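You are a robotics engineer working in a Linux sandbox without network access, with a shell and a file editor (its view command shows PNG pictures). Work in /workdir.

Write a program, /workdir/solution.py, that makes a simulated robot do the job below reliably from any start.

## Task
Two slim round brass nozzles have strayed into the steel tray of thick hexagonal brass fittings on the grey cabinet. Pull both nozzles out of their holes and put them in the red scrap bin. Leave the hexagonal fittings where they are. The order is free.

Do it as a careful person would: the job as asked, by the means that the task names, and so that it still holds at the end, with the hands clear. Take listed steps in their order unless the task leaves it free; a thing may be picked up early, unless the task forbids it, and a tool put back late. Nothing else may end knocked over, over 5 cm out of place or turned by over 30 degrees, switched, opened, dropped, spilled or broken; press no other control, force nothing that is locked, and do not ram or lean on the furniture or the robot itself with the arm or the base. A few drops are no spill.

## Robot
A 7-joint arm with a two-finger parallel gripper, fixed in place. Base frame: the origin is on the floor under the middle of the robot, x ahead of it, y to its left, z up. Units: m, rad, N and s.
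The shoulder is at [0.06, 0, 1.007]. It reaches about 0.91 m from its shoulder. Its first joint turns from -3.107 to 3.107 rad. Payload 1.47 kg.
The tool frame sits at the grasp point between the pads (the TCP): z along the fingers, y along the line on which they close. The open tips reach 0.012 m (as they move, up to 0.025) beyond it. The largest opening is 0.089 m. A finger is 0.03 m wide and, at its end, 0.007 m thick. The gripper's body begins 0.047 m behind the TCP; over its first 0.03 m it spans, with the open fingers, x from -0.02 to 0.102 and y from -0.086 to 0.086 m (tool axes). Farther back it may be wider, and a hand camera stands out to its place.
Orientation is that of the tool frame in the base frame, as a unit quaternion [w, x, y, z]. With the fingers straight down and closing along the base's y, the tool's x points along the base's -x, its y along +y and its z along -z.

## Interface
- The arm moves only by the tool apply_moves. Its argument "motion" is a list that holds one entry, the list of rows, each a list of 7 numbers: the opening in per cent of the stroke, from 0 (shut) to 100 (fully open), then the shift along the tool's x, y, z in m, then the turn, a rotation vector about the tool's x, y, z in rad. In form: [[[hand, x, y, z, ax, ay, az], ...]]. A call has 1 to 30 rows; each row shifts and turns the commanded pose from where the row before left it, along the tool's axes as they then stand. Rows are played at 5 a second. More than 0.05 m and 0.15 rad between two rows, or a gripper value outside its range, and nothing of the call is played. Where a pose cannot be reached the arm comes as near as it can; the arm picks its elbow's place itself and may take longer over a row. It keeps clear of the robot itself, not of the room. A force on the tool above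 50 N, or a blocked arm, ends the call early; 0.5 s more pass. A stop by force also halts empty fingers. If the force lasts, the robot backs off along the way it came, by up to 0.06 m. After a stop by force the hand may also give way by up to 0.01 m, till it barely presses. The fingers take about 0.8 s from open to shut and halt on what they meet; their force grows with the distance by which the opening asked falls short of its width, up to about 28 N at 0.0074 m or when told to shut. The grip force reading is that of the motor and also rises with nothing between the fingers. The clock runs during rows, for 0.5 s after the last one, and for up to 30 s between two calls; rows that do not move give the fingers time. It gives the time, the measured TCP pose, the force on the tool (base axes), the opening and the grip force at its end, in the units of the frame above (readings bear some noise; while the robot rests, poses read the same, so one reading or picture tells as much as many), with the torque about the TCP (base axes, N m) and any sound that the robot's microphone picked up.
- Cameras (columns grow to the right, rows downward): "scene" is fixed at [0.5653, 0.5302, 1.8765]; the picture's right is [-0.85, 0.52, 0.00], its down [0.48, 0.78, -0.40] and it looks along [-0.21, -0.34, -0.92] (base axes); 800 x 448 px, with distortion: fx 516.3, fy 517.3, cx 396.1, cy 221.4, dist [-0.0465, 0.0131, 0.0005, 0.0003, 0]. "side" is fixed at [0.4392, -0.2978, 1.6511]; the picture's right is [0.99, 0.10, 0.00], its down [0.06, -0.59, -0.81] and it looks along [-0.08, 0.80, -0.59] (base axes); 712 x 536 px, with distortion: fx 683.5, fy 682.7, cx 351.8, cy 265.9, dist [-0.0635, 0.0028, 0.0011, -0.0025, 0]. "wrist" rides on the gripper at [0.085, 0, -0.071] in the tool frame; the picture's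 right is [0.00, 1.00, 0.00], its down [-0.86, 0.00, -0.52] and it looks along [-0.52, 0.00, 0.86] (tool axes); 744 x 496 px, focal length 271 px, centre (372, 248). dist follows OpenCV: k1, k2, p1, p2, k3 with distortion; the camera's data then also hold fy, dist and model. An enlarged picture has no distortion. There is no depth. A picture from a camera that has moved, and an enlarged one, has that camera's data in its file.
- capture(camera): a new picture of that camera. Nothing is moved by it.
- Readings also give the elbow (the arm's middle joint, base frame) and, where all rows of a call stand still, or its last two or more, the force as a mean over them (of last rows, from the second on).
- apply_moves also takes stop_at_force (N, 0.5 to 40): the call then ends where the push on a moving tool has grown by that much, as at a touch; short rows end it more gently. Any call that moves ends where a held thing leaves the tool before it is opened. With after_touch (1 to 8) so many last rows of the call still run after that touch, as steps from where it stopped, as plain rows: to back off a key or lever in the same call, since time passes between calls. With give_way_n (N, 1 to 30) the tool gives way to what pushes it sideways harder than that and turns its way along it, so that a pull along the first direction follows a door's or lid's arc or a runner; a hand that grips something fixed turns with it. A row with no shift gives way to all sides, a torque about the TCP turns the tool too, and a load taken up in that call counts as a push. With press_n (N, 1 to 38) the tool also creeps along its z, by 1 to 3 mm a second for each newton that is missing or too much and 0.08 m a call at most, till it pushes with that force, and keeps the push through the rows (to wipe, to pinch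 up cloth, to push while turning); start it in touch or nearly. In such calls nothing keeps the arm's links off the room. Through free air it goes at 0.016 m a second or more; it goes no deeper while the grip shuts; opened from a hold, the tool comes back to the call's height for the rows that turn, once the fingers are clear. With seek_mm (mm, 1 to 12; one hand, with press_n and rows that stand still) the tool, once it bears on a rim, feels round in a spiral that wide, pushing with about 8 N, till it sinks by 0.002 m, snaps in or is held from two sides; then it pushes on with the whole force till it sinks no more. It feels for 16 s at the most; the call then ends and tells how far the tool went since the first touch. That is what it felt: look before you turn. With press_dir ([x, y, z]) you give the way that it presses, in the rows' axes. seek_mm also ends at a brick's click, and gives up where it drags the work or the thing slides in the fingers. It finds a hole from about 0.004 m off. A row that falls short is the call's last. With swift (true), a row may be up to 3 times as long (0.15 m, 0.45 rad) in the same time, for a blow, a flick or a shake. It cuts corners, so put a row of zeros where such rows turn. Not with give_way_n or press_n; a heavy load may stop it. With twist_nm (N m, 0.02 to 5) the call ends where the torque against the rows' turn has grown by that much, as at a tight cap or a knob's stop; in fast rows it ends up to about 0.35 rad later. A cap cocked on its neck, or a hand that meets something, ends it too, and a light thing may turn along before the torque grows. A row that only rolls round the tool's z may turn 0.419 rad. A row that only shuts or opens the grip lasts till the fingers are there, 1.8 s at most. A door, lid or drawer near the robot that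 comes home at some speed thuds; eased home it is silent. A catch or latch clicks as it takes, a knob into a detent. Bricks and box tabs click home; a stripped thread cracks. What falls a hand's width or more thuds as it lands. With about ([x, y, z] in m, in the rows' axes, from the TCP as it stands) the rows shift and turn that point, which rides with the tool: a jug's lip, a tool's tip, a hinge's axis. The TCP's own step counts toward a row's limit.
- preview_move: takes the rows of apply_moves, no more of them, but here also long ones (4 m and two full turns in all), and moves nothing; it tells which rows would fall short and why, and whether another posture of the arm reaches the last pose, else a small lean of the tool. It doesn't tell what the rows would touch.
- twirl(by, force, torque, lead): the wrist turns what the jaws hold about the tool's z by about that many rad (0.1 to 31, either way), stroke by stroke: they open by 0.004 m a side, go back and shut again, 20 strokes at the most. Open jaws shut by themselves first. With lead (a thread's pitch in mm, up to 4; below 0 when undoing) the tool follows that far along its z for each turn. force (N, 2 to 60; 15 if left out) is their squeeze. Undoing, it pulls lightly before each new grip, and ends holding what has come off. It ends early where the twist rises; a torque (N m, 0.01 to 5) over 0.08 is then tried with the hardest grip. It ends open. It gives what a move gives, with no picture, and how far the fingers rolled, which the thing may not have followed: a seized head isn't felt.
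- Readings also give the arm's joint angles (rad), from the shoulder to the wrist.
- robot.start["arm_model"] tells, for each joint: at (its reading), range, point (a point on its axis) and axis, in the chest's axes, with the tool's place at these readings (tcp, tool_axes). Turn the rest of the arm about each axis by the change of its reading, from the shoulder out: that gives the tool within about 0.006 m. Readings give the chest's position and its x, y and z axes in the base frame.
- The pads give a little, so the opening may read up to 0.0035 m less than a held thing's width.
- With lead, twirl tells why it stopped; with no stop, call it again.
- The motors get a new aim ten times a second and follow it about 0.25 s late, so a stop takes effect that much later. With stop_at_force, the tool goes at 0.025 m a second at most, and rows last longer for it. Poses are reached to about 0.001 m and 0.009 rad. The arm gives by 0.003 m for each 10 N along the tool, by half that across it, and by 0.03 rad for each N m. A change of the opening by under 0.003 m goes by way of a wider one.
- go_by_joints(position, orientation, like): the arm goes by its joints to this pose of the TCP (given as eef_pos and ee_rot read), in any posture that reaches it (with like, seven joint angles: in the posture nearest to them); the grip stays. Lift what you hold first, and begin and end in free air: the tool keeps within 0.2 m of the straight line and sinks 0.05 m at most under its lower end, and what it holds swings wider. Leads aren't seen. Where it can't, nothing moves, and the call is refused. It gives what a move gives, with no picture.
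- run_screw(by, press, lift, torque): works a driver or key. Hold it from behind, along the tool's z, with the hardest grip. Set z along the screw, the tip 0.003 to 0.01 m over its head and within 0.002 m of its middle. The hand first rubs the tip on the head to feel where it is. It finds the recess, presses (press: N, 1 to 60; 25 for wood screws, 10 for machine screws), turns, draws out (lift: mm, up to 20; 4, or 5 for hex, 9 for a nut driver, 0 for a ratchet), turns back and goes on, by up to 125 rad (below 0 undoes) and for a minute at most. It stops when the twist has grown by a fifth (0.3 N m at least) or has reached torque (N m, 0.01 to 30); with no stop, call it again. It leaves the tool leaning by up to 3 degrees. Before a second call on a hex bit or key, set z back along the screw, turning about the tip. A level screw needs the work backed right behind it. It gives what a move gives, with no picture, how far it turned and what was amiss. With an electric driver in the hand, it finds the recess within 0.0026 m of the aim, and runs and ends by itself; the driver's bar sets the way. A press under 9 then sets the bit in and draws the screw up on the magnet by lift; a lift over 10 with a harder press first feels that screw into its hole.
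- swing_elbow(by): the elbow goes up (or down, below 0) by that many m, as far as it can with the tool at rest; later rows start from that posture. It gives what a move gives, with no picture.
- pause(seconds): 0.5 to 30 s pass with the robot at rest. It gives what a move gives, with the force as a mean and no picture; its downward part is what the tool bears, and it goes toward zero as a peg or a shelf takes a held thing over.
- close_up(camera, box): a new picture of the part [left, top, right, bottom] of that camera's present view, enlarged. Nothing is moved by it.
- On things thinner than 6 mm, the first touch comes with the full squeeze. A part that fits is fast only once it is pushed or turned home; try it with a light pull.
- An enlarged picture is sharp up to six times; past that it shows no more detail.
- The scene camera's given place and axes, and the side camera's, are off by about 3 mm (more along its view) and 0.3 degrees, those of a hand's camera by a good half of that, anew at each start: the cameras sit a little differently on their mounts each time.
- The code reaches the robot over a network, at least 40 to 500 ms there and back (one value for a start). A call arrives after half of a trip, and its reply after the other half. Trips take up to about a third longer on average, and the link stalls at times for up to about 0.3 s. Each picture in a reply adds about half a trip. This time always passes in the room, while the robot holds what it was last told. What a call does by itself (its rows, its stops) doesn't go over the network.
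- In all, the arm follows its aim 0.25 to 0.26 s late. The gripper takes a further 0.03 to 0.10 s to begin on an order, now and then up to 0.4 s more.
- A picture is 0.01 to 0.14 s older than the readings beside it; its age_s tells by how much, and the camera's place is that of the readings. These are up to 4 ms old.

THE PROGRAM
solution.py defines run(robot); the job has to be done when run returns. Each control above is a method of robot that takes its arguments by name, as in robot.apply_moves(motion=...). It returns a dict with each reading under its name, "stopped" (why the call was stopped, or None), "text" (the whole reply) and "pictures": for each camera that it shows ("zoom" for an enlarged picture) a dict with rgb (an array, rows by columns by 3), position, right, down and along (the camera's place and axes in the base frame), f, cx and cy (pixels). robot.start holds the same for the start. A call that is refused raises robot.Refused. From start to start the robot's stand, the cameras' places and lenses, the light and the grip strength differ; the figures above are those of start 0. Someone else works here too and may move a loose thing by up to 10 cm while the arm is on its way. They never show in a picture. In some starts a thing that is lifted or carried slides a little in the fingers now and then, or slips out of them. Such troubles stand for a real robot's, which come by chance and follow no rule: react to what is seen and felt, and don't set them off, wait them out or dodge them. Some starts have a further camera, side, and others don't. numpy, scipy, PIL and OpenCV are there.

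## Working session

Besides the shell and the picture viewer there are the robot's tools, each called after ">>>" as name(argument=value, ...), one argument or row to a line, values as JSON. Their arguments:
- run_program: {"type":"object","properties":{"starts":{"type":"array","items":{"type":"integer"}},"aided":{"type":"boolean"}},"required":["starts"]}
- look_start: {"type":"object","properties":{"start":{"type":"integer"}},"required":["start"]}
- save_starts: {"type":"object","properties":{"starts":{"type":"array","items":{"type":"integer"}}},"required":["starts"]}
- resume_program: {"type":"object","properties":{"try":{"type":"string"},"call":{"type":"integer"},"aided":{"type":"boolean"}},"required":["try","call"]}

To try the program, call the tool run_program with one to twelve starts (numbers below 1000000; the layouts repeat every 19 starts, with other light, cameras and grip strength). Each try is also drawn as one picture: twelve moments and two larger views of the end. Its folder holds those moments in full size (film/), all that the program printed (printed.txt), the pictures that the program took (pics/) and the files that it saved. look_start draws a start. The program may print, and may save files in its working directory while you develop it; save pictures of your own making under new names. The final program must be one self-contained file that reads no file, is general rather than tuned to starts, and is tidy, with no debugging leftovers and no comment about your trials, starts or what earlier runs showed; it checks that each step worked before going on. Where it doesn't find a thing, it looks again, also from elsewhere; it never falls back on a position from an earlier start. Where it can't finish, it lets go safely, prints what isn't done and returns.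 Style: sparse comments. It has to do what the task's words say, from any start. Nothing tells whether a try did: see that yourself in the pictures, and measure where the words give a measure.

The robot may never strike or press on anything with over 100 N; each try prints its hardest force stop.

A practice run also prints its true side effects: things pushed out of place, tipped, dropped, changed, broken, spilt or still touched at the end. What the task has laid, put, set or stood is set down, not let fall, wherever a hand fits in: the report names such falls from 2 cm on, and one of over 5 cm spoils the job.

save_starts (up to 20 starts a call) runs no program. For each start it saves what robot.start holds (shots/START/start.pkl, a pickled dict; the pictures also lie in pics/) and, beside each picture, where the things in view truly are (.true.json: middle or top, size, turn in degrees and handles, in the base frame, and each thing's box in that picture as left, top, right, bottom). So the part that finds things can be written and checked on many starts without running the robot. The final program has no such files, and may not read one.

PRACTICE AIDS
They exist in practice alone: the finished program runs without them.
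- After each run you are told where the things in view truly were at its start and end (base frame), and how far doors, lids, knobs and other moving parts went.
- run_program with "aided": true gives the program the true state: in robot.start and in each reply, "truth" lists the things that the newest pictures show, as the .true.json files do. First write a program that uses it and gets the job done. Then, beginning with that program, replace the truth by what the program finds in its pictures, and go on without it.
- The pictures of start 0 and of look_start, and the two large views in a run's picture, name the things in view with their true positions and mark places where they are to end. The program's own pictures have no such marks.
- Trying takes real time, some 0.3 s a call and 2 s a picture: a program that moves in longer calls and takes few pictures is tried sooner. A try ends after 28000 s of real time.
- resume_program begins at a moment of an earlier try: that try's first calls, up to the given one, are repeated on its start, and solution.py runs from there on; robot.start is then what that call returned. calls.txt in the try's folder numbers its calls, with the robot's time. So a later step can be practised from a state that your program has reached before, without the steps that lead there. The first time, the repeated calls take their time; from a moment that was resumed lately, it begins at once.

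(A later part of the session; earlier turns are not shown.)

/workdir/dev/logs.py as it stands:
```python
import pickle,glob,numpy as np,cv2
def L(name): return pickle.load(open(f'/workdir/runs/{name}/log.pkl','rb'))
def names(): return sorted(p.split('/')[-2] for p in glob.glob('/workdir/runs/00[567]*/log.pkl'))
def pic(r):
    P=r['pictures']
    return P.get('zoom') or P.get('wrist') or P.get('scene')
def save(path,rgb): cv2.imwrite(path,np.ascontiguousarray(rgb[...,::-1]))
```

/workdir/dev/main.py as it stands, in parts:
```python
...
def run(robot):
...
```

>>> run_program(
  starts=[0,1,2,3,5,6],
  aided=true,
)

```text
start 0: the program ran to its end; ended at 231 s after 124 calls; force stops 0; side effects: none; picture: runs/012_start0/film.png
truly, at the start (base frame, m): brass nozzle middle [0.461, 0.465, 0.979], turned -135.0 degrees; scrap bin middle [0.543, 0.303, 1.028], turned -45.0 degrees; brass nozzle middle [0.382, 0.387, 0.979], turned -135.0 degrees
truly, at the end (base frame, m): brass nozzle middle [0.572, 0.334, 0.995], turned -111.0 degrees; scrap bin middle [0.543, 0.303, 1.028], turned -45.0 degrees; brass nozzle middle [0.534, 0.293, 0.995], turned -142.0 degrees
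Setback: test drop
Setback: test drop
Both nozzles are in the scrap bin.

start 1: the program ran to its end; ended at 288 s after 160 calls; force stops 1, the hardest at 50 N; side effects: none; picture: runs/012_start1/film.png
truly, at the start (base frame, m): brass nozzle middle [0.496, 0.501, 0.979], turned -135.0 degrees; scrap bin middle [0.578, 0.338, 1.028], turned -45.0 degrees; brass nozzle middle [0.418, 0.422, 0.979], turned -135.0 degrees
truly, at the end (base frame, m): brass nozzle middle [0.609, 0.354, 0.981], turned -49.0 degrees; scrap bin middle [0.578, 0.319, 1.028], turned -41.0 degrees; brass nozzle middle [0.562, 0.292, 0.981], turned -56.0 degrees
Setback: test drop
Setback: test drop
Setback: the arm was stopped: stopped in row 3: the force on the tool passed its limit at 50 N (the readings are from after the stop); the commanded pose is now the measured one
Setback: the nozzle slipped out of the fingers
Both nozzles are in the scrap bin.

start 2: the program ran to its end; ended at 264 s after 129 calls; force stops 0; side effects: none; picture: runs/012_start2/film.png
truly, at the start (base frame, m): brass nozzle middle [0.567, 0.501, 0.979], turned -135.0 degrees; scrap bin middle [0.649, 0.338, 1.028], turned -45.0 degrees; brass nozzle middle [0.489, 0.422, 0.979], turned -135.0 degrees
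truly, at the end (base frame, m): brass nozzle middle [0.667, 0.356, 0.981], turned 108.0 degrees; scrap bin middle [0.649, 0.338, 1.028], turned -45.0 degrees; brass nozzle middle [0.615, 0.304, 0.981], turned -10.0 degrees
Setback: test drop
Setback: test drop
Both nozzles are in the scrap bin.

start 3: the program ran to its end; ended at 224 s after 119 calls; force stops 0; side effects: none; picture: runs/012_start3/film.png
truly, at the start (base frame, m): brass nozzle middle [0.461, 0.536, 0.979], turned -135.0 degrees; scrap bin middle [0.543, 0.373, 1.028], turned -45.0 degrees; brass nozzle middle [0.382, 0.458, 0.979], turned -135.0 degrees
truly, at the end (base frame, m): brass nozzle middle [0.531, 0.362, 0.995], turned -134.0 degrees; scrap bin middle [0.543, 0.373, 1.028], turned -45.0 degrees; brass nozzle middle [0.565, 0.396, 0.995], turned -136.0 degrees
Setback: test drop
Setback: test drop
Both nozzles are in the scrap bin.

start 5: the program ran to its end; ended at 374 s after 196 calls; force stops 0; side effects: none; picture: runs/012_start5/film.png
truly, at the start (base frame, m): brass nozzle middle [0.496, 0.501, 0.979], turned -135.0 degrees; scrap bin middle [0.578, 0.338, 1.028], turned -45.0 degrees; brass nozzle middle [0.418, 0.422, 0.979], turned -135.0 degrees
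truly, at the end (base frame, m): brass nozzle middle [0.602, 0.362, 0.981], turned 162.0 degrees; scrap bin middle [0.578, 0.338, 1.028], turned -45.0 degrees; brass nozzle middle [0.558, 0.314, 0.981], turned -17.0 degrees
Setback: the nozzle slipped out of the fingers
Setback: test drop
Setback: test drop
Setback: the nozzle slipped out of the fingers
Setback: the nozzle slipped out of the fingers
Both nozzles are in the scrap bin.

start 6: the program ran to its end; ended at 241 s after 130 calls; force stops 0; side effects: none; picture: runs/012_start6/film.png
truly, at the start (base frame, m): brass nozzle middle [0.567, 0.501, 0.979], turned -135.0 degrees; scrap bin middle [0.649, 0.338, 1.028], turned -45.0 degrees; brass nozzle middle [0.489, 0.422, 0.979], turned -135.0 degrees
truly, at the end (base frame, m): brass nozzle middle [0.669, 0.359, 0.995], turned -135.0 degrees; scrap bin middle [0.649, 0.338, 1.028], turned -45.0 degrees; brass nozzle middle [0.611, 0.269, 0.981], turned 65.0 degrees
Setback: test drop
Setback: test drop
Setback: the nozzle slipped out of the fingers
Setback: the nozzle slipped out of the fingers
Both nozzles are in the scrap bin.
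```

```bash
cd /workdir && cat runs/012_start1/out.txt | cut -c1-170 | sed -n '40,330p' | grep -v -e capture -e close_up -e '^   (' | awk 'NR>0' | head -220
```

```text
   DROP [0.0607, -0.0178, 1.0761]
25 move 2  t 46.6 [0.0598, -0.0175, 1.0773] F [-0.4, -1.3, -0.2] w 0.0395  
   SETBACK test drop
26 move 3  t 47.9 [0.0614, -0.0168, 1.1665] F [0.7, -0.7, -0.6] w 0.0395  
27 move 2  t 49.5 [0.0613, -0.017, 1.1674] F [-0.1, 0.0, 0.8] w 0.0888  
28 move 6  t 51.3 [0.0351, -0.1731, 1.1965] F [-0.9, 0.7, 0.0] w 0.0888  
30 move 5  t 53.1 [0.0871, -0.0383, 1.2024] F [0.3, 0.2, -0.3] w 0.0888  
32 move 5  t 55.1 [-0.0325, -0.0371, 1.1986] F [-0.4, -0.3, 0.1] w 0.0888  
   SURVEY bin [0.0531, -0.1726, 0.9653] 45.0 tray [0.1678, -0.1096, 0.9653] 45.0 occ 42
     seen [0.0224, -0.0177, 0.9757] [-1.0, -0.01, 0.02] 0.89
     seen [0.1116, 0.0001, 0.9786] [-0.0, -0.04, 1.0] 0.79
     true [0.111, 0.0007, 0.979] 0
     true [0.0219, -0.0177, 0.977] 90
34 move 5  t 66.9 [0.1048, -0.0006, 1.1682] F [-0.9, 0.1, 0.2] w 0.0888  
   INSPECT bin [0.0531, -0.1726, 0.9653] 45.0 tray [0.1678, -0.1096, 0.9653] 45.0 occ 42
     seen [0.0224, -0.0177, 0.9757] [-1.0, -0.01, 0.02] 0.89
     seen [0.1116, 0.0, 0.9786] [0.0, 0.0, 1.0] 0.79
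     true [0.111, 0.0007, 0.979] 0
     true [0.0219, -0.0177, 0.977] 90
36 preview every row is in reach
   GRASP 3.01 [0.107, 0.0, 1.0043] x [0.86, 0.0, 0.52] z [0.52, 0.0, -0.86] open 0.04 0.016 top [0.107, 0.0, 1.1653]
37 move 1  t 72.8 [0.1069, -0.0004, 1.1641] F [0.3, 0.0, 0.1] w 0.0401  
38 move 4  t 74.2 [0.1076, 0.0005, 1.064] F [-0.6, 0.7, 0.0] w 0.0401  
40 move 7 5 t 76.5 [0.1068, 0.001, 1.0298] F [-0.5, -0.9, -0.2] w 0.0401  
41 move 9 4 t 78.9 [0.107, -0.0002, 1.004] F [0.2, 0.8, 0.8] w 0.0401  
42 move 2  t 80.3 [0.1068, -0.0006, 1.0069] F [-1.4, -1.6, 3.5] w 0.0156  
43 move 4 25 t 81.8 [0.1067, 0.0008, 1.0278] F [-0.2, -0.5, 0.2] w 0.0156  
44 move 5  t 83.4 [0.1053, 0.0001, 1.1643] F [0.7, -0.7, -1.3] w 0.0156  
45 move 3  t 84.8 [0.0333, -0.0223, 1.1664] F [0.3, -1.2, -0.7] w 0.0156  
46 move 4  t 86.2 [0.0324, -0.0204, 1.0743] F [0.3, -0.5, 0.1] w 0.0156  
   DROP [0.032, -0.0216, 1.0752]
47 move 2  t 87.6 [0.0323, -0.0204, 1.074] F [-0.3, 0.0, -0.1] w 0.0396  
   SETBACK test drop
48 move 4  t 89.0 [0.033, -0.0213, 1.1657] F [0.6, 0.1, 0.1] w 0.039  
49 move 2  t 90.6 [0.033, -0.0216, 1.1661] F [0.2, -1.2, 0.2] w 0.0887  
50 move 6  t 92.4 [0.0369, -0.1715, 1.199] F [0.1, 0.4, -0.5] w 0.0887  
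52 move 5  t 94.5 [0.0859, -0.0385, 1.2029] F [0.7, -0.4, 0.3] w 0.0887  
54 move 4  t 96.1 [-0.0303, -0.0373, 1.1963] F [-0.5, 0.7, -0.7] w 0.0887  
55 move 1  t 96.9 [-0.0337, -0.0387, 1.202] F [0.2, 0.2, 0.6] w 0.0887  
   SURVEY bin [0.0536, -0.1723, 0.9649] 45.0 tray [0.168, -0.1094, 0.9649] 45.0 occ 42
     seen [-0.001, -0.0174, 0.9752] [0.19, -0.98, 0.09] 0.88
     seen [0.0004, 0.0263, 0.9773] [-0.56, -0.8, 0.21] 0.85
     true [-0.0021, -0.0177, 0.976] 105
     true [-0.0007, 0.0276, 0.977] 98
57 move 3  t 106.8 [-0.0784, 0.0076, 1.166] F [-0.3, -1.2, 0.0] w 0.0887  
59 move 4  t 109.1 [0.0239, 0.0093, 1.1655] F [0.6, 0.7, -0.2] w 0.0887  
   INSPECT bin [0.0536, -0.1723, 0.9649] 45.0 tray [0.168, -0.1094, 0.9649] 45.0 occ 42
     seen [-0.001, -0.0174, 0.9752] [0.19, -0.98, 0.09] 0.88
     seen [-0.0005, 0.0273, 0.9748] [-0.69, -0.72, -0.04] 0.85
     true [-0.0021, -0.0177, 0.976] 105
     true [-0.0007, 0.0276, 0.977] 98
61 preview every row is in reach
   GRASP 0.76 [0.0211, 0.0463, 0.9956] x [0.85, 0.52, -0.0] z [0.0, -0.0, -1.0] open 0.041 0.0166 top [-0.0648, 0.035, 1.1649]
62 move 6  t 116.5 [-0.062, 0.0346, 1.1638] F [-0.6, 0.4, 0.8] w 0.0407  
63 move 5  t 118.0 [0.0034, 0.0443, 1.0514] F [0.0, 0.2, 0.4] w 0.0407  
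65 move 8 5 t 120.5 [0.0204, 0.0467, 1.02] F [-0.8, 0.4, 0.2] w 0.0407  
66 move 9 4 t 122.9 [0.0209, 0.0463, 0.9962] F [-0.4, 0.5, 0.6] w 0.0407  
67 move 2  t 124.3 [0.0212, 0.0453, 0.9965] F [0.8, 0.6, 1.6] w 0.0235  
68 move 5 25 t 125.9 [0.0184, 0.0444, 1.0035] F [4.9, -0.8, -18.9] w 0.0242  
69 move 3 25 t 127.2 [0.0197, 0.0455, 1.0141] F [-0.6, -4.9, -27.2] w 0.0253  
70 move 2 25 t 128.2 [0.0199, 0.0457, 1.0142] F [2.4, -2.1, -32.3] w 0.0253  
71 move 2 25 t 129.2 [0.0198, 0.0447, 1.0179] F [4.4, -2.7, -33.0] w 0.0253  
72 move 6  t 130.4 [0.0008, 0.0412, 1.0506] F [-1.1, -0.2, 4.7] w 0.0 stopped in row 3: the force on the tool passed its 
   SETBACK the arm was stopped: stopped in row 3: the force on the tool passed its limit at 50 N (the readings are from after the stop); the commanded pose is now the mea
73 move 2  t 132.2 [-0.0001, 0.0384, 1.04] F [-0.2, 0.2, -0.4] w 0.0885  
74 move 9  t 134.7 [0.0375, -0.1749, 1.1994] F [0.6, 0.5, 0.4] w 0.0885  
76 move 5  t 136.5 [0.0867, -0.0356, 1.2004] F [-0.3, 0.2, 0.7] w 0.0885  
78 move 4  t 138.2 [-0.0331, -0.0387, 1.1978] F [-0.2, -0.3, 0.3] w 0.0885  
   SURVEY bin [0.0402, -0.1754, 0.965] 47.5 tray [0.1502, -0.1077, 0.965] 47.4 occ 42
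     seen [-0.029, 0.0189, 0.9754] [-0.84, -0.52, -0.19] 0.89
     seen [-0.0208, -0.0278, 0.9761] [0.2, -0.97, 0.1] 0.83
     true [-0.0226, -0.0283, 0.975] 112
     true [-0.0283, 0.0198, 0.977] 97
80 move 3  t 148.0 [-0.1043, -0.0001, 1.1655] F [-0.5, 0.0, 0.0] w 0.0885  
82 move 4  t 149.6 [-0.0043, 0.0043, 1.165] F [-0.1, -0.5, -0.9] w 0.0885  
   INSPECT bin [0.0402, -0.1754, 0.965] 47.5 tray [0.1502, -0.1077, 0.965] 47.4 occ 42
     seen [-0.0286, 0.0195, 0.9747] [-0.82, -0.55, -0.15] 0.89
     seen [-0.0208, -0.0278, 0.9761] [0.2, -0.97, 0.1] 0.83
     true [-0.0226, -0.0283, 0.975] 112
     true [-0.0283, 0.0198, 0.977] 97
84 preview every row is in reach
   GRASP 1.12 [-0.0113, 0.0329, 0.9995] x [0.88, 0.32, 0.34] z [0.36, 0.02, -0.93] open 0.041 0.0166 top [-0.0113, 0.0329, 1.165]
85 move 3  t 155.3 [-0.0117, 0.0333, 1.1646] F [0.2, -0.2, 0.4] w 0.0411  
86 move 4  t 156.7 [-0.0109, 0.0318, 1.0599] F [0.0, -0.7, -0.7] w 0.0411  
88 move 8 5 t 159.1 [-0.0117, 0.0338, 1.025] F [-0.1, 0.4, 0.3] w 0.0411  
89 move 9 4 t 161.5 [-0.0111, 0.0336, 0.9993] F [-0.1, 1.3, -0.2] w 0.0411  
90 move 2  t 162.9 [-0.0122, 0.0392, 0.9995] F [-7.1, 3.5, 0.6] w 0.0187  
91 move 5 25 t 164.6 [-0.0151, 0.0331, 1.0072] F [-8.3, 4.4, -18.5] w 0.0164  
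92 move 3 25 t 166.1 [-0.0052, 0.0233, 1.0421] F [-0.8, -0.2, -0.1] w 0.0004 stopped in row 3: the held thing left the tool; th 
93 move 4 25 t 167.5 [-0.0115, 0.0333, 1.0262] F [0.2, -0.2, 2.2] w 0.0004  
94 move 5  t 169.2 [-0.0114, 0.0308, 1.1624] F [-1.1, -0.4, 0.1] w 0.0004  
   SETBACK the nozzle slipped out of the fingers
95 move 2  t 171.3 [-0.0113, 0.0307, 1.1624] F [0.1, -0.2, -0.1] w 0.0884  
96 move 8  t 174.2 [0.0218, -0.1733, 1.2017] F [0.7, -0.6, -1.0] w 0.0884  
98 move 5  t 176.3 [0.0694, -0.0386, 1.2012] F [-0.1, -0.5, -0.3] w 0.0884  
100 move 5  t 178.9 [-0.0491, -0.0465, 1.2004] F [0.8, 0.8, -0.3] w 0.0884  
   SURVEY bin [0.0395, -0.1852, 0.965] 48.9 tray [0.1477, -0.1148, 0.965] 48.9 occ 42
     seen [-0.0261, -0.0395, 0.9753] [0.1, -0.96, -0.27] 0.9
     seen [-0.0248, -0.0036, 0.975] [-0.99, -0.04, -0.16] 0.9
     true [-0.0269, -0.0396, 0.976] 111
     true [-0.0247, -0.0035, 0.977] 90
102 move 3  t 186.4 [-0.1039, -0.043, 1.1624] F [-1.0, 0.1, -0.3] w 0.0884  
104 move 4  t 188.2 [-0.0016, -0.0396, 1.1634] F [-0.4, -0.3, -0.6] w 0.0884  
   INSPECT bin [0.0395, -0.1852, 0.965] 48.9 tray [0.1477, -0.1148, 0.965] 48.9 occ 42
     seen [-0.0263, -0.0395, 0.9756] [0.09, -0.96, -0.28] 0.9
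     seen [-0.0248, -0.0036, 0.975] [-0.99, -0.04, -0.16] 0.9
     true [-0.0269, -0.0396, 0.976] 111
     true [-0.0247, -0.0035, 0.977] 90
106 preview every row is in reach
   GRASP 2.43 [-0.0264, -0.0377, 0.9955] x [-0.09, 1.0, -0.0] z [0.0, -0.0, -1.0] open 0.046 0.022 top [-0.0264, -0.0377, 1.165]
107 move 13  t 195.9 [-0.0269, -0.0363, 1.1674] F [0.2, 0.1, -0.2] w 0.0458  
108 move 4  t 197.3 [-0.0274, -0.0388, 1.0557] F [-0.2, -0.9, -0.1] w 0.0458  
110 move 8 5 t 199.7 [-0.0259, -0.0366, 1.0195] F [0.4, 0.2, -0.5] w 0.0458  
111 move 1 5 t 200.5 [-0.027, -0.0373, 1.0207] F [-0.3, 0.3, -0.5] w 0.0458  
112 move 9 4 t 202.9 [-0.026, -0.0397, 0.9963] F [-0.6, 0.3, 0.4] w 0.0458  
113 move 1 4 t 203.7 [-0.0257, -0.0371, 0.9952] F [-0.1, 0.1, 0.1] w 0.0458  
114 move 2  t 205.1 [-0.0258, -0.037, 0.9952] F [-0.2, 0.8, -0.2] w 0.0215  
115 move 5 25 t 206.7 [-0.0257, -0.038, 1.0213] F [-0.3, 0.4, -0.7] w 0.0215  
116 move 5  t 208.4 [-0.0277, -0.0359, 1.1626] F [-0.7, -0.5, -0.4] w 0.0215  
117 move 13  t 211.8 [0.045, -0.1867, 1.1669] F [-0.3, -1.5, 0.4] w 0.0215  
119 move 1  t 214.6 [0.0613, -0.1828, 1.1646] F [-0.5, 0.4, -0.3] w 0.0215  
120 move 4  t 216.0 [0.0612, -0.1855, 1.0665] F [0.0, 0.6, -0.3] w 0.0215  
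121 move 9 3 t 218.4 [0.0607, -0.1846, 1.026] F [0.0, 0.6, -0.5] w 0.0215  
122 move 14 3 t 220.8 [0.0606, -0.1845, 1.0126] F [-0.2, -0.5, 0.6] w 0.0215 stopped in row 9: the force on the tool changed by 
123 move 2  t 222.1 [0.0605, -0.1844, 1.0126] F [0.3, 0.5, 0.4] w 0.0336  
124 move 6  t 223.9 [0.0612, -0.1846, 1.164] F [-0.8, 0.5, -0.4] w 0.0336  
125 move 2  t 225.5 [0.0612, -0.1846, 1.1643] F [0.5, -0.2, -0.3] w 0.0885  
126 move 2  t 226.6 [0.0233, -0.1883, 1.2014] F [0.3, 0.1, -0.3] w 0.0885  
128 move 5  t 228.4 [0.0634, -0.0469, 1.2013] F [-0.7, 0.2, 0.7] w 0.0885  
130 move 4  t 230.1 [-0.056, -0.0561, 1.197] F [-0.3, -0.3, -1.1] w 0.0885  
   SURVEY bin [0.04, -0.1852, 0.9658] 49.2 tray [0.148, -0.1143, 0.9658] 49.2 occ 42
     seen [0.0874, -0.1824, 0.9802] [-0.98, -0.06, -0.19] 0.92
     seen [-0.0233, -0.0032, 0.9762] [-0.98, -0.1, -0.19] 0.91
     true [0.087, -0.1831, 0.981] 97
     true [-0.0233, -0.0035, 0.977] 90
132 move 3  t 239.4 [-0.0986, -0.0143, 1.1681] F [-0.1, 0.3, 0.0] w 0.0885  
134 move 4  t 241.8 [0.0001, -0.0071, 1.1653] F [0.7, -1.0, 0.0] w 0.0885  
   INSPECT bin [0.04, -0.1852, 0.9658] 49.2 tray [0.148, -0.1143, 0.9658] 49.2 occ 42
     seen [0.0874, -0.1824, 0.9802] [-0.98, -0.06, -0.19] 0.92
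     seen [-0.0233, -0.0033, 0.9761] [-0.98, -0.12, -0.18] 0.91
     true [0.087, -0.1831, 0.981] 97
     true [-0.0233, -0.0035, 0.977] 90
136 preview every row is in reach
   GRASP 1.67 [-0.0044, -0.0063, 1.0013] x [0.89, 0.04, 0.46] z [0.43, 0.29, -0.86] open 0.025 0.0166 top [-0.0044, -0.0063, 1.1658]
137 move 3  t 247.2 [-0.0045, -0.006, 1.1656] F [-0.5, -0.7, 0.1] w 0.0237  
138 move 4  t 248.6 [-0.0038, -0.0065, 1.0621] F [-0.1, 0.0, -0.4] w 0.0237  
140 move 8 5 t 251.0 [-0.0046, -0.0064, 1.0262] F [0.7, 0.3, 1.2] w 0.0237  
141 move 9 4 t 253.4 [-0.0033, -0.0065, 1.0015] F [0.3, -0.2, -0.3] w 0.0237  
142 move 2  t 255.4 [-0.0032, -0.0066, 1.0016] F [-0.5, 0.4, 2.2] w 0.0167  
143 move 5 25 t 257.0 [-0.0048, -0.0062, 1.0251] F [0.0, -0.1, -0.8] w 0.0167  
144 move 5  t 258.6 [-0.0028, -0.0066, 1.1658] F [0.4, 0.3, -0.9] w 0.0167  
145 move 7  t 260.6 [0.0421, -0.1845, 1.1647] F [0.3, -0.5, -0.9] w 0.0167  
147 move 1  t 263.1 [0.0284, -0.1861, 1.1653] F [-0.4, -0.2, -0.1] w 0.0167  
148 move 4  t 264.5 [0.0279, -0.1872, 1.0655] F [-0.6, 0.3, -1.3] w 0.0167  
149 move 8 3 t 266.7 [0.028, -0.1871, 1.0257] F [-0.4, -1.0, -1.6] w 0.0167  
150 move 14 3 t 269.7 [0.0287, -0.1857, 1.0073] F [-0.4, 0.4, -0.6] w 0.0167 stopped in row 12: the force on the tool changed b 
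151 move 2  t 270.9 [0.0288, -0.1856, 1.0074] F [0.0, -0.7, -0.1] w 0.0289  
152 move 6  t 272.8 [0.0289, -0.1875, 1.1659] F [0.0, 0.5, -0.1] w 0.0289  
153 move 2  t 274.4 [0.0289, -0.1876, 1.1662] F [0.1, 0.0, 0.6] w 0.0886  
154 move 2  t 275.4 [0.0241, -0.1866, 1.2008] F [0.5, 0.5, -0.5] w 0.0886  
156 move 5  t 277.2 [0.0616, -0.0484, 1.2017] F [0.0, 0.0, 0.4] w 0.0886  
158 move 4  t 278.9 [-0.0555, -0.0568, 1.2009] F [-0.8, 0.0, -0.7] w 0.0886  
   SURVEY bin [0.0396, -0.1857, 0.9651] 49.3 tray [0.1475, -0.1145, 0.9651] 49.3 occ 42
     seen [0.0873, -0.1829, 0.9794] [-0.98, -0.06, -0.17] 0.93
     seen [0.01, -0.1932, 0.9801] [-0.98, -0.04, -0.22] 0.9
     true [0.087, -0.1831, 0.981] 97
     true [0.0099, -0.1937, 0.981] 97
160 move 9  t 288.0 [-0.2527, -0.1723, 1.2822] F [0.0, -1.0, -0.1] w 0.0886  
```

```bash
cd /workdir && cat > dev/brief.sh <<'E'
#!/bin/bash
# brief.sh run... : grasps, widths and setbacks
for d in "$@"; do echo "== $d"; python - "$d" <<'P'
import sys,re
lines=open(sys.argv[1]+'/out.txt').read().split('\n')
for i,l in enumerate(lines):
    if 'GRASP' in l:
        j=i
        while 'INSPECT' not in lines[j]: j-=1
        print('  ', ' | '.join(x.strip() for x in lines[j+1:j+5] if 'seen' in x or 'true' in x)[:230])
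        print(l[:150])
        ws=[]
        for m in lines[i+1:]:
            if 'SETBACK' in m or 'SURVEY' in m or 'DROP' in m: break
            r=re.match(r'(\d+) move \d+ (\d*) t \S+ \[.*?, (\S+)\] F .* w (\S+) (.*)',m)
            if r: ws.append(f"{r[3]}:{r[4]}"+('*' if r[5].strip() else ''))
        print('      ',' '.join(ws[3:13]))
    elif 'SETBACK' in l or 'DROP' in l or 'Trace' in l: print(l[:120])
P
done
E
chmod +x dev/brief.sh; dev/brief.sh runs/012_start{2,5,6}
```

```text
== runs/012_start2
   seen [-0.0006, 0.0006, 0.9784] [0.0, 0.0, 1.0] 0.85 | seen [0.1099, -0.0003, 0.9783] [-0.02, -0.03, 1.0] 0.77 | true [0.111, 0.0007, 0.979] 0 | true [0.0, 0.0, 0.979] 0
   GRASP 2.99 [-0.0052, 0.0006, 1.0041] x [0.86, 0.0, 0.52] z [0.52, 0.0, -0.86] open 0.03 0.016 top [-0.0052, 0.0006, 1.165]
       1.0308:0.0301 1.0289:0.0301 1.0031:0.0301 1.0049:0.0301 1.0071:0.0157 1.0266:0.0157 1.1666:0.0157 1.1668:0.0157 1.0951:0.0157
   DROP [0.0894, -0.0281, 1.0954]
   SETBACK test drop
   seen [0.1382, -0.038, 0.9749] [0.97, -0.19, -0.15] 0.91 | seen [0.1101, -0.0001, 0.9786] [0.0, 0.0, 1.0] 0.78 | true [0.111, 0.0007, 0.979] 0 | true [0.1379, -0.0375, 0.977] 91
   GRASP 2.76 [0.1029, -0.0001, 1.0086] x [0.86, 0.0, 0.52] z [0.52, 0.0, -0.86] open 0.03 0.016 top [0.1029, -0.0001, 1.1652]
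       1.0336:0.0298 1.0078:0.0298 1.0081:0.0298 1.0086:0.0157 1.0336:0.0157 1.166:0.0157 1.1655:0.0157 1.1654:0.0157 1.1304:0.0157
   DROP [0.1165, -0.0054, 1.1299]
   SETBACK test drop
   seen [0.0621, 0.0003, 0.9727] [-1.0, 0.01, 0.0] 0.9 | seen [0.1393, -0.0384, 0.9754] [0.97, -0.21, -0.15] 0.89 | true [0.0629, 0.0007, 0.974] 91 | true [0.1393, -0.0375, 0.977] 97
   GRASP 1.98 [0.0747, 0.0001, 0.9961] x [0.98, -0.01, 0.19] z [0.19, 0.0, -0.98] open 0.036 0.022 top [-0.0119, 0.0007, 1.1655]
       1.0212:0.036 0.9967:0.036 0.9969:0.0217 1.0223:0.0217 1.1641:0.0217 1.1664:0.0217 1.1648:0.0217 1.0664:0.0217 1.0679:0.0217 1.0283:0.0217
   seen [0.0776, -0.1732, 0.9794] [-0.99, 0.01, -0.14] 0.92 | seen [0.139, -0.0382, 0.9757] [0.96, -0.21, -0.16] 0.9 | true [0.0792, -0.1725, 0.981] 97 | true [0.1393, -0.0375, 0.977] 97
   GRASP 1.94 [0.1314, -0.0347, 0.999] x [0.8, -0.31, 0.51] z [0.45, -0.26, -0.86] open 0.046 0.022 top [0.0466, -0.0298, 1.1656]
       1.0236:0.0459 0.9996:0.0459 0.9998:0.0234 1.0252:0.0234 1.165:0.0234 1.1675:0.0234 1.1636:0.0234 1.1662:0.0234 1.0638:0.0234 1.0642:0.0234
== runs/012_start5
   seen [0.0002, 0.0007, 0.9784] [0.0, 0.0, 1.0] 0.84 | seen [0.1106, -0.0002, 0.9787] [-0.06, -0.07, 1.0] 0.79 | true [0.111, 0.0007, 0.979] 0 | true [0.0, 0.0, 0.979] 0
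   GRASP 2.99 [-0.0044, 0.0007, 1.0041] x [0.86, -0.0, 0.52] z [0.52, -0.0, -0.86] open 0.03 0.016 top [-0.0044, 0.0007, 1.1649]
       1.0298:0.0307 1.004:0.0307 1.0043:0.0307 1.004:0.0307 1.0042:0.0307 1.0069:0.0158 1.0273:0.0158 1.1656:0.0*
   SETBACK the nozzle slipped out of the fingers
   seen [-0.0373, 0.0016, 0.9715] [-0.99, 0.03, -0.13] 0.89 | seen [0.1111, 0.0009, 0.9772] [0.0, 0.0, 1.0] 0.77 | true [0.111, 0.0007, 0.979] 0 | true [-0.0361, 0.0007, 0.976] 95
   GRASP 3.03 [0.1064, 0.0009, 1.0029] x [0.86, -0.0, 0.52] z [0.52, -0.0, -0.86] open 0.04 0.016 top [0.1064, 0.0009, 1.1637]
       1.0282:0.0404 1.0029:0.0404 1.0035:0.0404 1.0069:0.0156 1.0252:0.0156 1.1618:0.0153 1.167:0.0153 1.129:0.0153
   DROP [-0.0048, -0.0117, 1.1286]
   SETBACK test drop
   seen [-0.0396, 0.0003, 0.9727] [-1.0, 0.01, -0.05] 0.89 | seen [0.0036, 0.0065, 0.9764] [0.43, 0.88, -0.2] 0.87 | true [0.0028, 0.0057, 0.974] 91 | true [-0.0396, 0.0, 0.974] 91
   GRASP 2.08 [-0.0376, 0.0002, 0.993] x [1.0, -0.01, 0.0] z [-0.0, -0.0, -1.0] open 0.036 0.022 top [-0.0376, 0.0002, 1.1657]
       1.0171:0.0356 1.0184:0.0356 0.9921:0.0356 0.9932:0.0356 0.9932:0.0217 1.0179:0.0217 1.1649:0.0217 1.1676:0.0217 1.0717:0.0
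   DROP [0.116, -0.0143, 1.071]
   SETBACK test drop
   seen [0.0881, -0.0127, 0.9749] [-1.0, -0.0, -0.03] 0.9 | seen [0.0029, 0.0072, 0.9721] [0.43, 0.89, -0.13] 0.88 | true [0.0028, 0.0057, 0.974] 91 | true [0.0884, -0.0134, 0.977] 97
   GRASP 2.63 [0.0901, -0.0127, 0.9931] x [1.0, 0.0, -0.0] z [0.0, -0.0, -1.0] open 0.046 0.022 top [0.0022, -0.0171, 1.1649]
       1.0173:0.046 0.9943:0.046 0.9932:0.046 0.993:0.0219 1.0186:0.0219 1.1583:0.0* 1.1633:0.0
   SETBACK the nozzle slipped out of the fingers
   seen [0.0031, 0.007, 0.9726] [0.43, 0.89, -0.13] 0.87 | seen [0.1442, -0.0218, 0.9747] [0.99, 0.02, -0.11] 0.84 | true [0.0028, 0.0057, 0.974] 91 | true [0.1435, -0.0219, 0.977] 97
   GRASP 2.42 [0.1356, -0.0217, 0.9977] x [0.86, 0.02, 0.51] z [0.52, 0.0, -0.86] open 0.036 0.022 top [0.1356, -0.0217, 1.165]
       1.0245:0.0366 1.0224:0.0366 0.9965:0.0366 0.9982:0.0366 0.9981:0.0366 0.998:0.0221 1.0228:0.0221 1.1652:0.0003* 1.1662:0.0003
   SETBACK the nozzle slipped out of the fingers
   seen [0.0028, 0.0065, 0.9725] [0.45, 0.88, -0.13] 0.86 | seen [0.122, 0.001, 0.9736] [0.99, -0.09, -0.14] 0.83 | true [0.0028, 0.0057, 0.974] 91 | true [0.1209, 0.0007, 0.974] 91
   GRASP 2.27 [-0.0003, 0.0004, 0.9913] x [0.45, 0.89, -0.0] z [-0.0, -0.0, -1.0] open 0.046 0.022 top [-0.0003, 0.0004, 1.1652]
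       1.0162:0.0458 0.9921:0.0458 0.9907:0.0458 0.9912:0.0215 1.0168:0.0215 1.1636:0.0215 1.1673:0.0215 1.1654:0.0215 1.0562:0.0215 1.0141:0.0215
   seen [0.0891, -0.1718, 0.9797] [0.97, -0.02, -0.23] 0.89 | seen [0.1218, 0.0014, 0.9723] [0.99, -0.12, -0.12] 0.84 | true [0.0877, -0.1725, 0.981] 97 | true [0.1209, 0.0007, 0.974] 91
   GRASP 2.15 [0.1209, 0.001, 0.9947] x [0.97, -0.13, 0.19] z [0.19, -0.0, -0.98] open 0.036 0.022 top [0.0342, -0.005, 1.1644]
       1.0192:0.0364 0.994:0.0364 0.9941:0.0217 1.0192:0.0217 1.1643:0.0217 1.1642:0.0217 1.1643:0.0217 1.1645:0.0217 1.0587:0.0217 1.0192:0.0217
== runs/012_start6
   seen [0.0013, 0.0009, 0.9788] [0.0, 0.0, 1.0] 0.84 | seen [0.1119, 0.0001, 0.9785] [0.01, -0.02, 1.0] 0.76 | true [0.111, 0.0007, 0.979] 0 | true [0.0, 0.0, 0.979] 0
   GRASP 2.99 [-0.0033, 0.0009, 1.0045] x [0.86, -0.0, 0.52] z [0.52, -0.0, -0.86] open 0.03 0.016 top [-0.0033, 0.0009, 1.1654]
       1.0291:0.0297 1.0038:0.0297 1.0076:0.0156 1.0258:0.0156 1.0294:0.0156 1.1639:0.0156 1.1676:0.0156 1.1284:0.0156
   DROP [0.0482, 0.0039, 1.1279]
   SETBACK test drop
   seen [0.0538, 0.0042, 0.9896] [0.0, 0.0, 1.0] 0.76 | seen [0.112, -0.0002, 0.9784] [-0.0, -0.02, 1.0] 0.75 | true [0.111, 0.0007, 0.979] 0 | true [0.0523, 0.0042, 0.991] 0
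   GRASP 2.99 [0.0492, 0.0042, 1.0153] x [0.86, -0.0, 0.52] z [0.52, -0.0, -0.86] open 0.03 0.016 top [0.0492, 0.0042, 1.1652]
       1.0412:0.0305 1.0146:0.0305 1.0159:0.0305 1.0192:0.0154 1.0371:0.0154 1.1638:0.0154 1.1673:0.0154 1.0732:0.0154
   DROP [0.057, 0.0078, 1.0732]
   SETBACK test drop
   seen [0.0612, -0.0365, 0.9771] [-0.05, -0.98, 0.17] 0.88 | seen [0.112, 0.0003, 0.9785] [0.0, 0.0, 1.0] 0.75 | true [0.111, 0.0007, 0.979] 0 | true [0.0601, -0.0375, 0.977] 97
   GRASP 3.01 [0.1074, 0.0003, 1.0043] x [0.86, 0.0, 0.52] z [0.52, 0.0, -0.86] open 0.04 0.016 top [0.1074, 0.0003, 1.1653]
       1.0047:0.0401 1.0068:0.0157 1.0264:0.0157 1.1663:0.0157 1.1642:0.0157 1.1677:0.0157 1.1627:0.0157 1.1667:0.0157 1.0789:0.0157 1.0368:0.0157
   seen [0.061, -0.0376, 0.9758] [-0.05, -0.98, -0.19] 0.88 | seen [0.0841, -0.1726, 0.9936] [0.03, -0.03, 1.0] 0.64 | true [0.0827, -0.1718, 0.995] 0 | true [0.0601, -0.0375, 0.977] 97
   GRASP 2.15 [0.0585, -0.0373, 0.9984] x [0.09, 0.98, -0.16] z [0.1, -0.17, -0.98] open 0.046 0.022 top [-0.0264, -0.0318, 1.1653]
       0.9983:0.0459 0.9983:0.0459 0.9982:0.0221 1.0231:0.0221 1.1639:0.0
   SETBACK the nozzle slipped out of the fingers
   seen [-0.0133, -0.0268, 0.976] [-0.06, -0.98, -0.2] 0.86 | seen [0.0838, -0.172, 0.9937] [0.03, -0.02, 1.0] 0.65 | true [0.0827, -0.1718, 0.995] 0 | true [-0.0134, -0.0262, 0.977] 97
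   GRASP 2.48 [-0.0125, -0.015, 0.9953] x [0.07, 1.0, -0.0] z [-0.0, -0.0, -1.0] open 0.046 0.022 top [-0.0994, -0.0103, 1.1653]
       1.0208:0.0458 0.9959:0.0458 0.9962:0.0217 1.0195:0.0217 1.1658:0.0217 1.1654:0.0001*
   SETBACK the nozzle slipped out of the fingers
```

```bash
cd /workdir && tail -32 runs/012_start6/out.txt | cut -c1-160; cat dev/t_plan.py | head -70; nproc; free -g | head -2
```

```text
     true [0.0827, -0.1718, 0.995] 0
     true [-0.0134, -0.0262, 0.977] 97
   (inspect 12.8s)
111 preview every row is in reach
   GRASP 2.48 [-0.0125, -0.015, 0.9953] x [0.07, 1.0, -0.0] z [-0.0, -0.0, -1.0] open 0.046 0.022 top [-0.0994, -0.0103, 1.1653]
   (choose_grasp 3.2s)
112 move 13  t 206.9 [-0.1002, -0.0104, 1.1656] F [-0.2, -0.1, -0.6] w 0.0458  
113 move 5  t 208.6 [-0.0306, -0.0135, 1.0519] F [0.2, 0.1, 0.4] w 0.0458  
114 close_up 28
115 move 8 5 t 211.0 [-0.0124, -0.0151, 1.0188] F [-0.2, -0.2, -0.5] w 0.0458  
116 move 1 5 t 212.0 [-0.0119, -0.0147, 1.0208] F [0.9, 0.2, 0.2] w 0.0458  
117 move 9 4 t 214.4 [-0.0124, -0.0151, 0.9959] F [-0.9, -1.1, 0.2] w 0.0458  
118 move 2  t 215.8 [-0.0124, -0.0152, 0.9962] F [0.2, -0.2, 0.2] w 0.0217  
119 move 5 25 t 217.4 [-0.0128, -0.0152, 1.0195] F [-0.5, -0.1, -0.9] w 0.0217  
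120 move 6  t 219.9 [-0.0986, -0.0119, 1.1658] F [0.0, 0.0, -1.5] w 0.0217  
121 move 13  t 223.6 [0.0566, -0.1712, 1.1654] F [-0.2, -0.6, 0.2] w 0.0001 stopped in row 13: the held thing left the tool; t 
122 capture 29
   SETBACK the nozzle slipped out of the fingers
123 move 2  t 225.6 [0.0566, -0.171, 1.1652] F [0.2, -0.2, 0.2] w 0.0886  
124 move 2  t 226.6 [0.0375, -0.1725, 1.1992] F [-0.3, -0.1, 0.0] w 0.0886  
125 capture 30
126 move 5  t 228.5 [0.0861, -0.0375, 1.2019] F [-0.1, -0.8, -0.4] w 0.0886  
127 capture 31
128 move 4  t 230.9 [-0.0342, -0.0377, 1.2008] F [0.0, -0.4, 0.3] w 0.0886  
129 capture 32
   SURVEY bin [0.053, -0.1724, 0.9647] 44.8 tray [0.1679, -0.11, 0.9647] 44.8 occ 42
     seen [-0.0204, -0.194, 0.9795] [-0.21, 0.96, -0.2] 0.86
     seen [0.0842, -0.1724, 0.993] [0.02, -0.02, 1.0] 0.65
     true [0.0827, -0.1718, 0.995] 0
     true [-0.0219, -0.1945, 0.981] 97
   (survey 22.9s)
130 move 10  t 240.8 [-0.2558, -0.1712, 1.28] F [0.5, 0.3, -1.0] w 0.0886  
import sys,time
from logs import *
from main import *
cv2.setNumThreads(1)
np.set_printoptions(suppress=True,linewidth=200,precision=3)
class Fake:
    def __init__(s,start): s.start=start
    def capture(s,camera): return s.cur
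def views(arm,rs):
    V=[]
    for r in rs:
        arm.state=r; arm.robot.cur={'pictures':{'wrist':pic(r)}}; V.append(arm.view())
    return V
if __name__=='__main__':
  for n in sys.argv[1:]:
    l=dict(L(n)); job=Job(Fake(l['start'])); job.spot_bin()
    N=sorted([np.array(t['centre']) for t in l['survey2']['truth'] if 'noz' in t['name']],key=lambda c:c[0]); F=Frame(N[0][0],N[0][1],0,np.pi/4)
    for K in(('survey1','survey2'),('end1','end2')):
        V=views(job.arm,[l[k] for k in K]); job.measure(V); job.occupied&=~holes_without_fitting(V,job.tray,job.bin); t0=time.time()
        job.nozzles=find_nozzles(V,job.tray,job.bin,job.fittings)
        print(n,K[0],job.occupied.sum(),'%.1fs'%(time.time()-t0),[(F.local(t['centre']),t['tilt']) for t in l[K[1]]['truth'] if 'noz' in t['name']])
        for z in job.nozzles:
            t0=time.time(); G=[] if in_bin(z.centre,job.bin) else plan_grasps(z,job.workspace(z),job.tray.origin[2],[])
            print('   ',F.local(z.centre),z.axis@F.axes,'%.2f'%z.fit,'%.1fs'%(time.time()-t0),*([round(G[0].merit,2),F.local(G[0].position),G[0].rotation.as_matrix()[:,0]@F.axes,G[0].rotation.as_matrix()[:,2]@F.axes,round(G[0].opening,3),G[0].width] if G else []))
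2
               total        used        free      shared  buff/cache   available
Mem:               3           0           3           0           0           3
```

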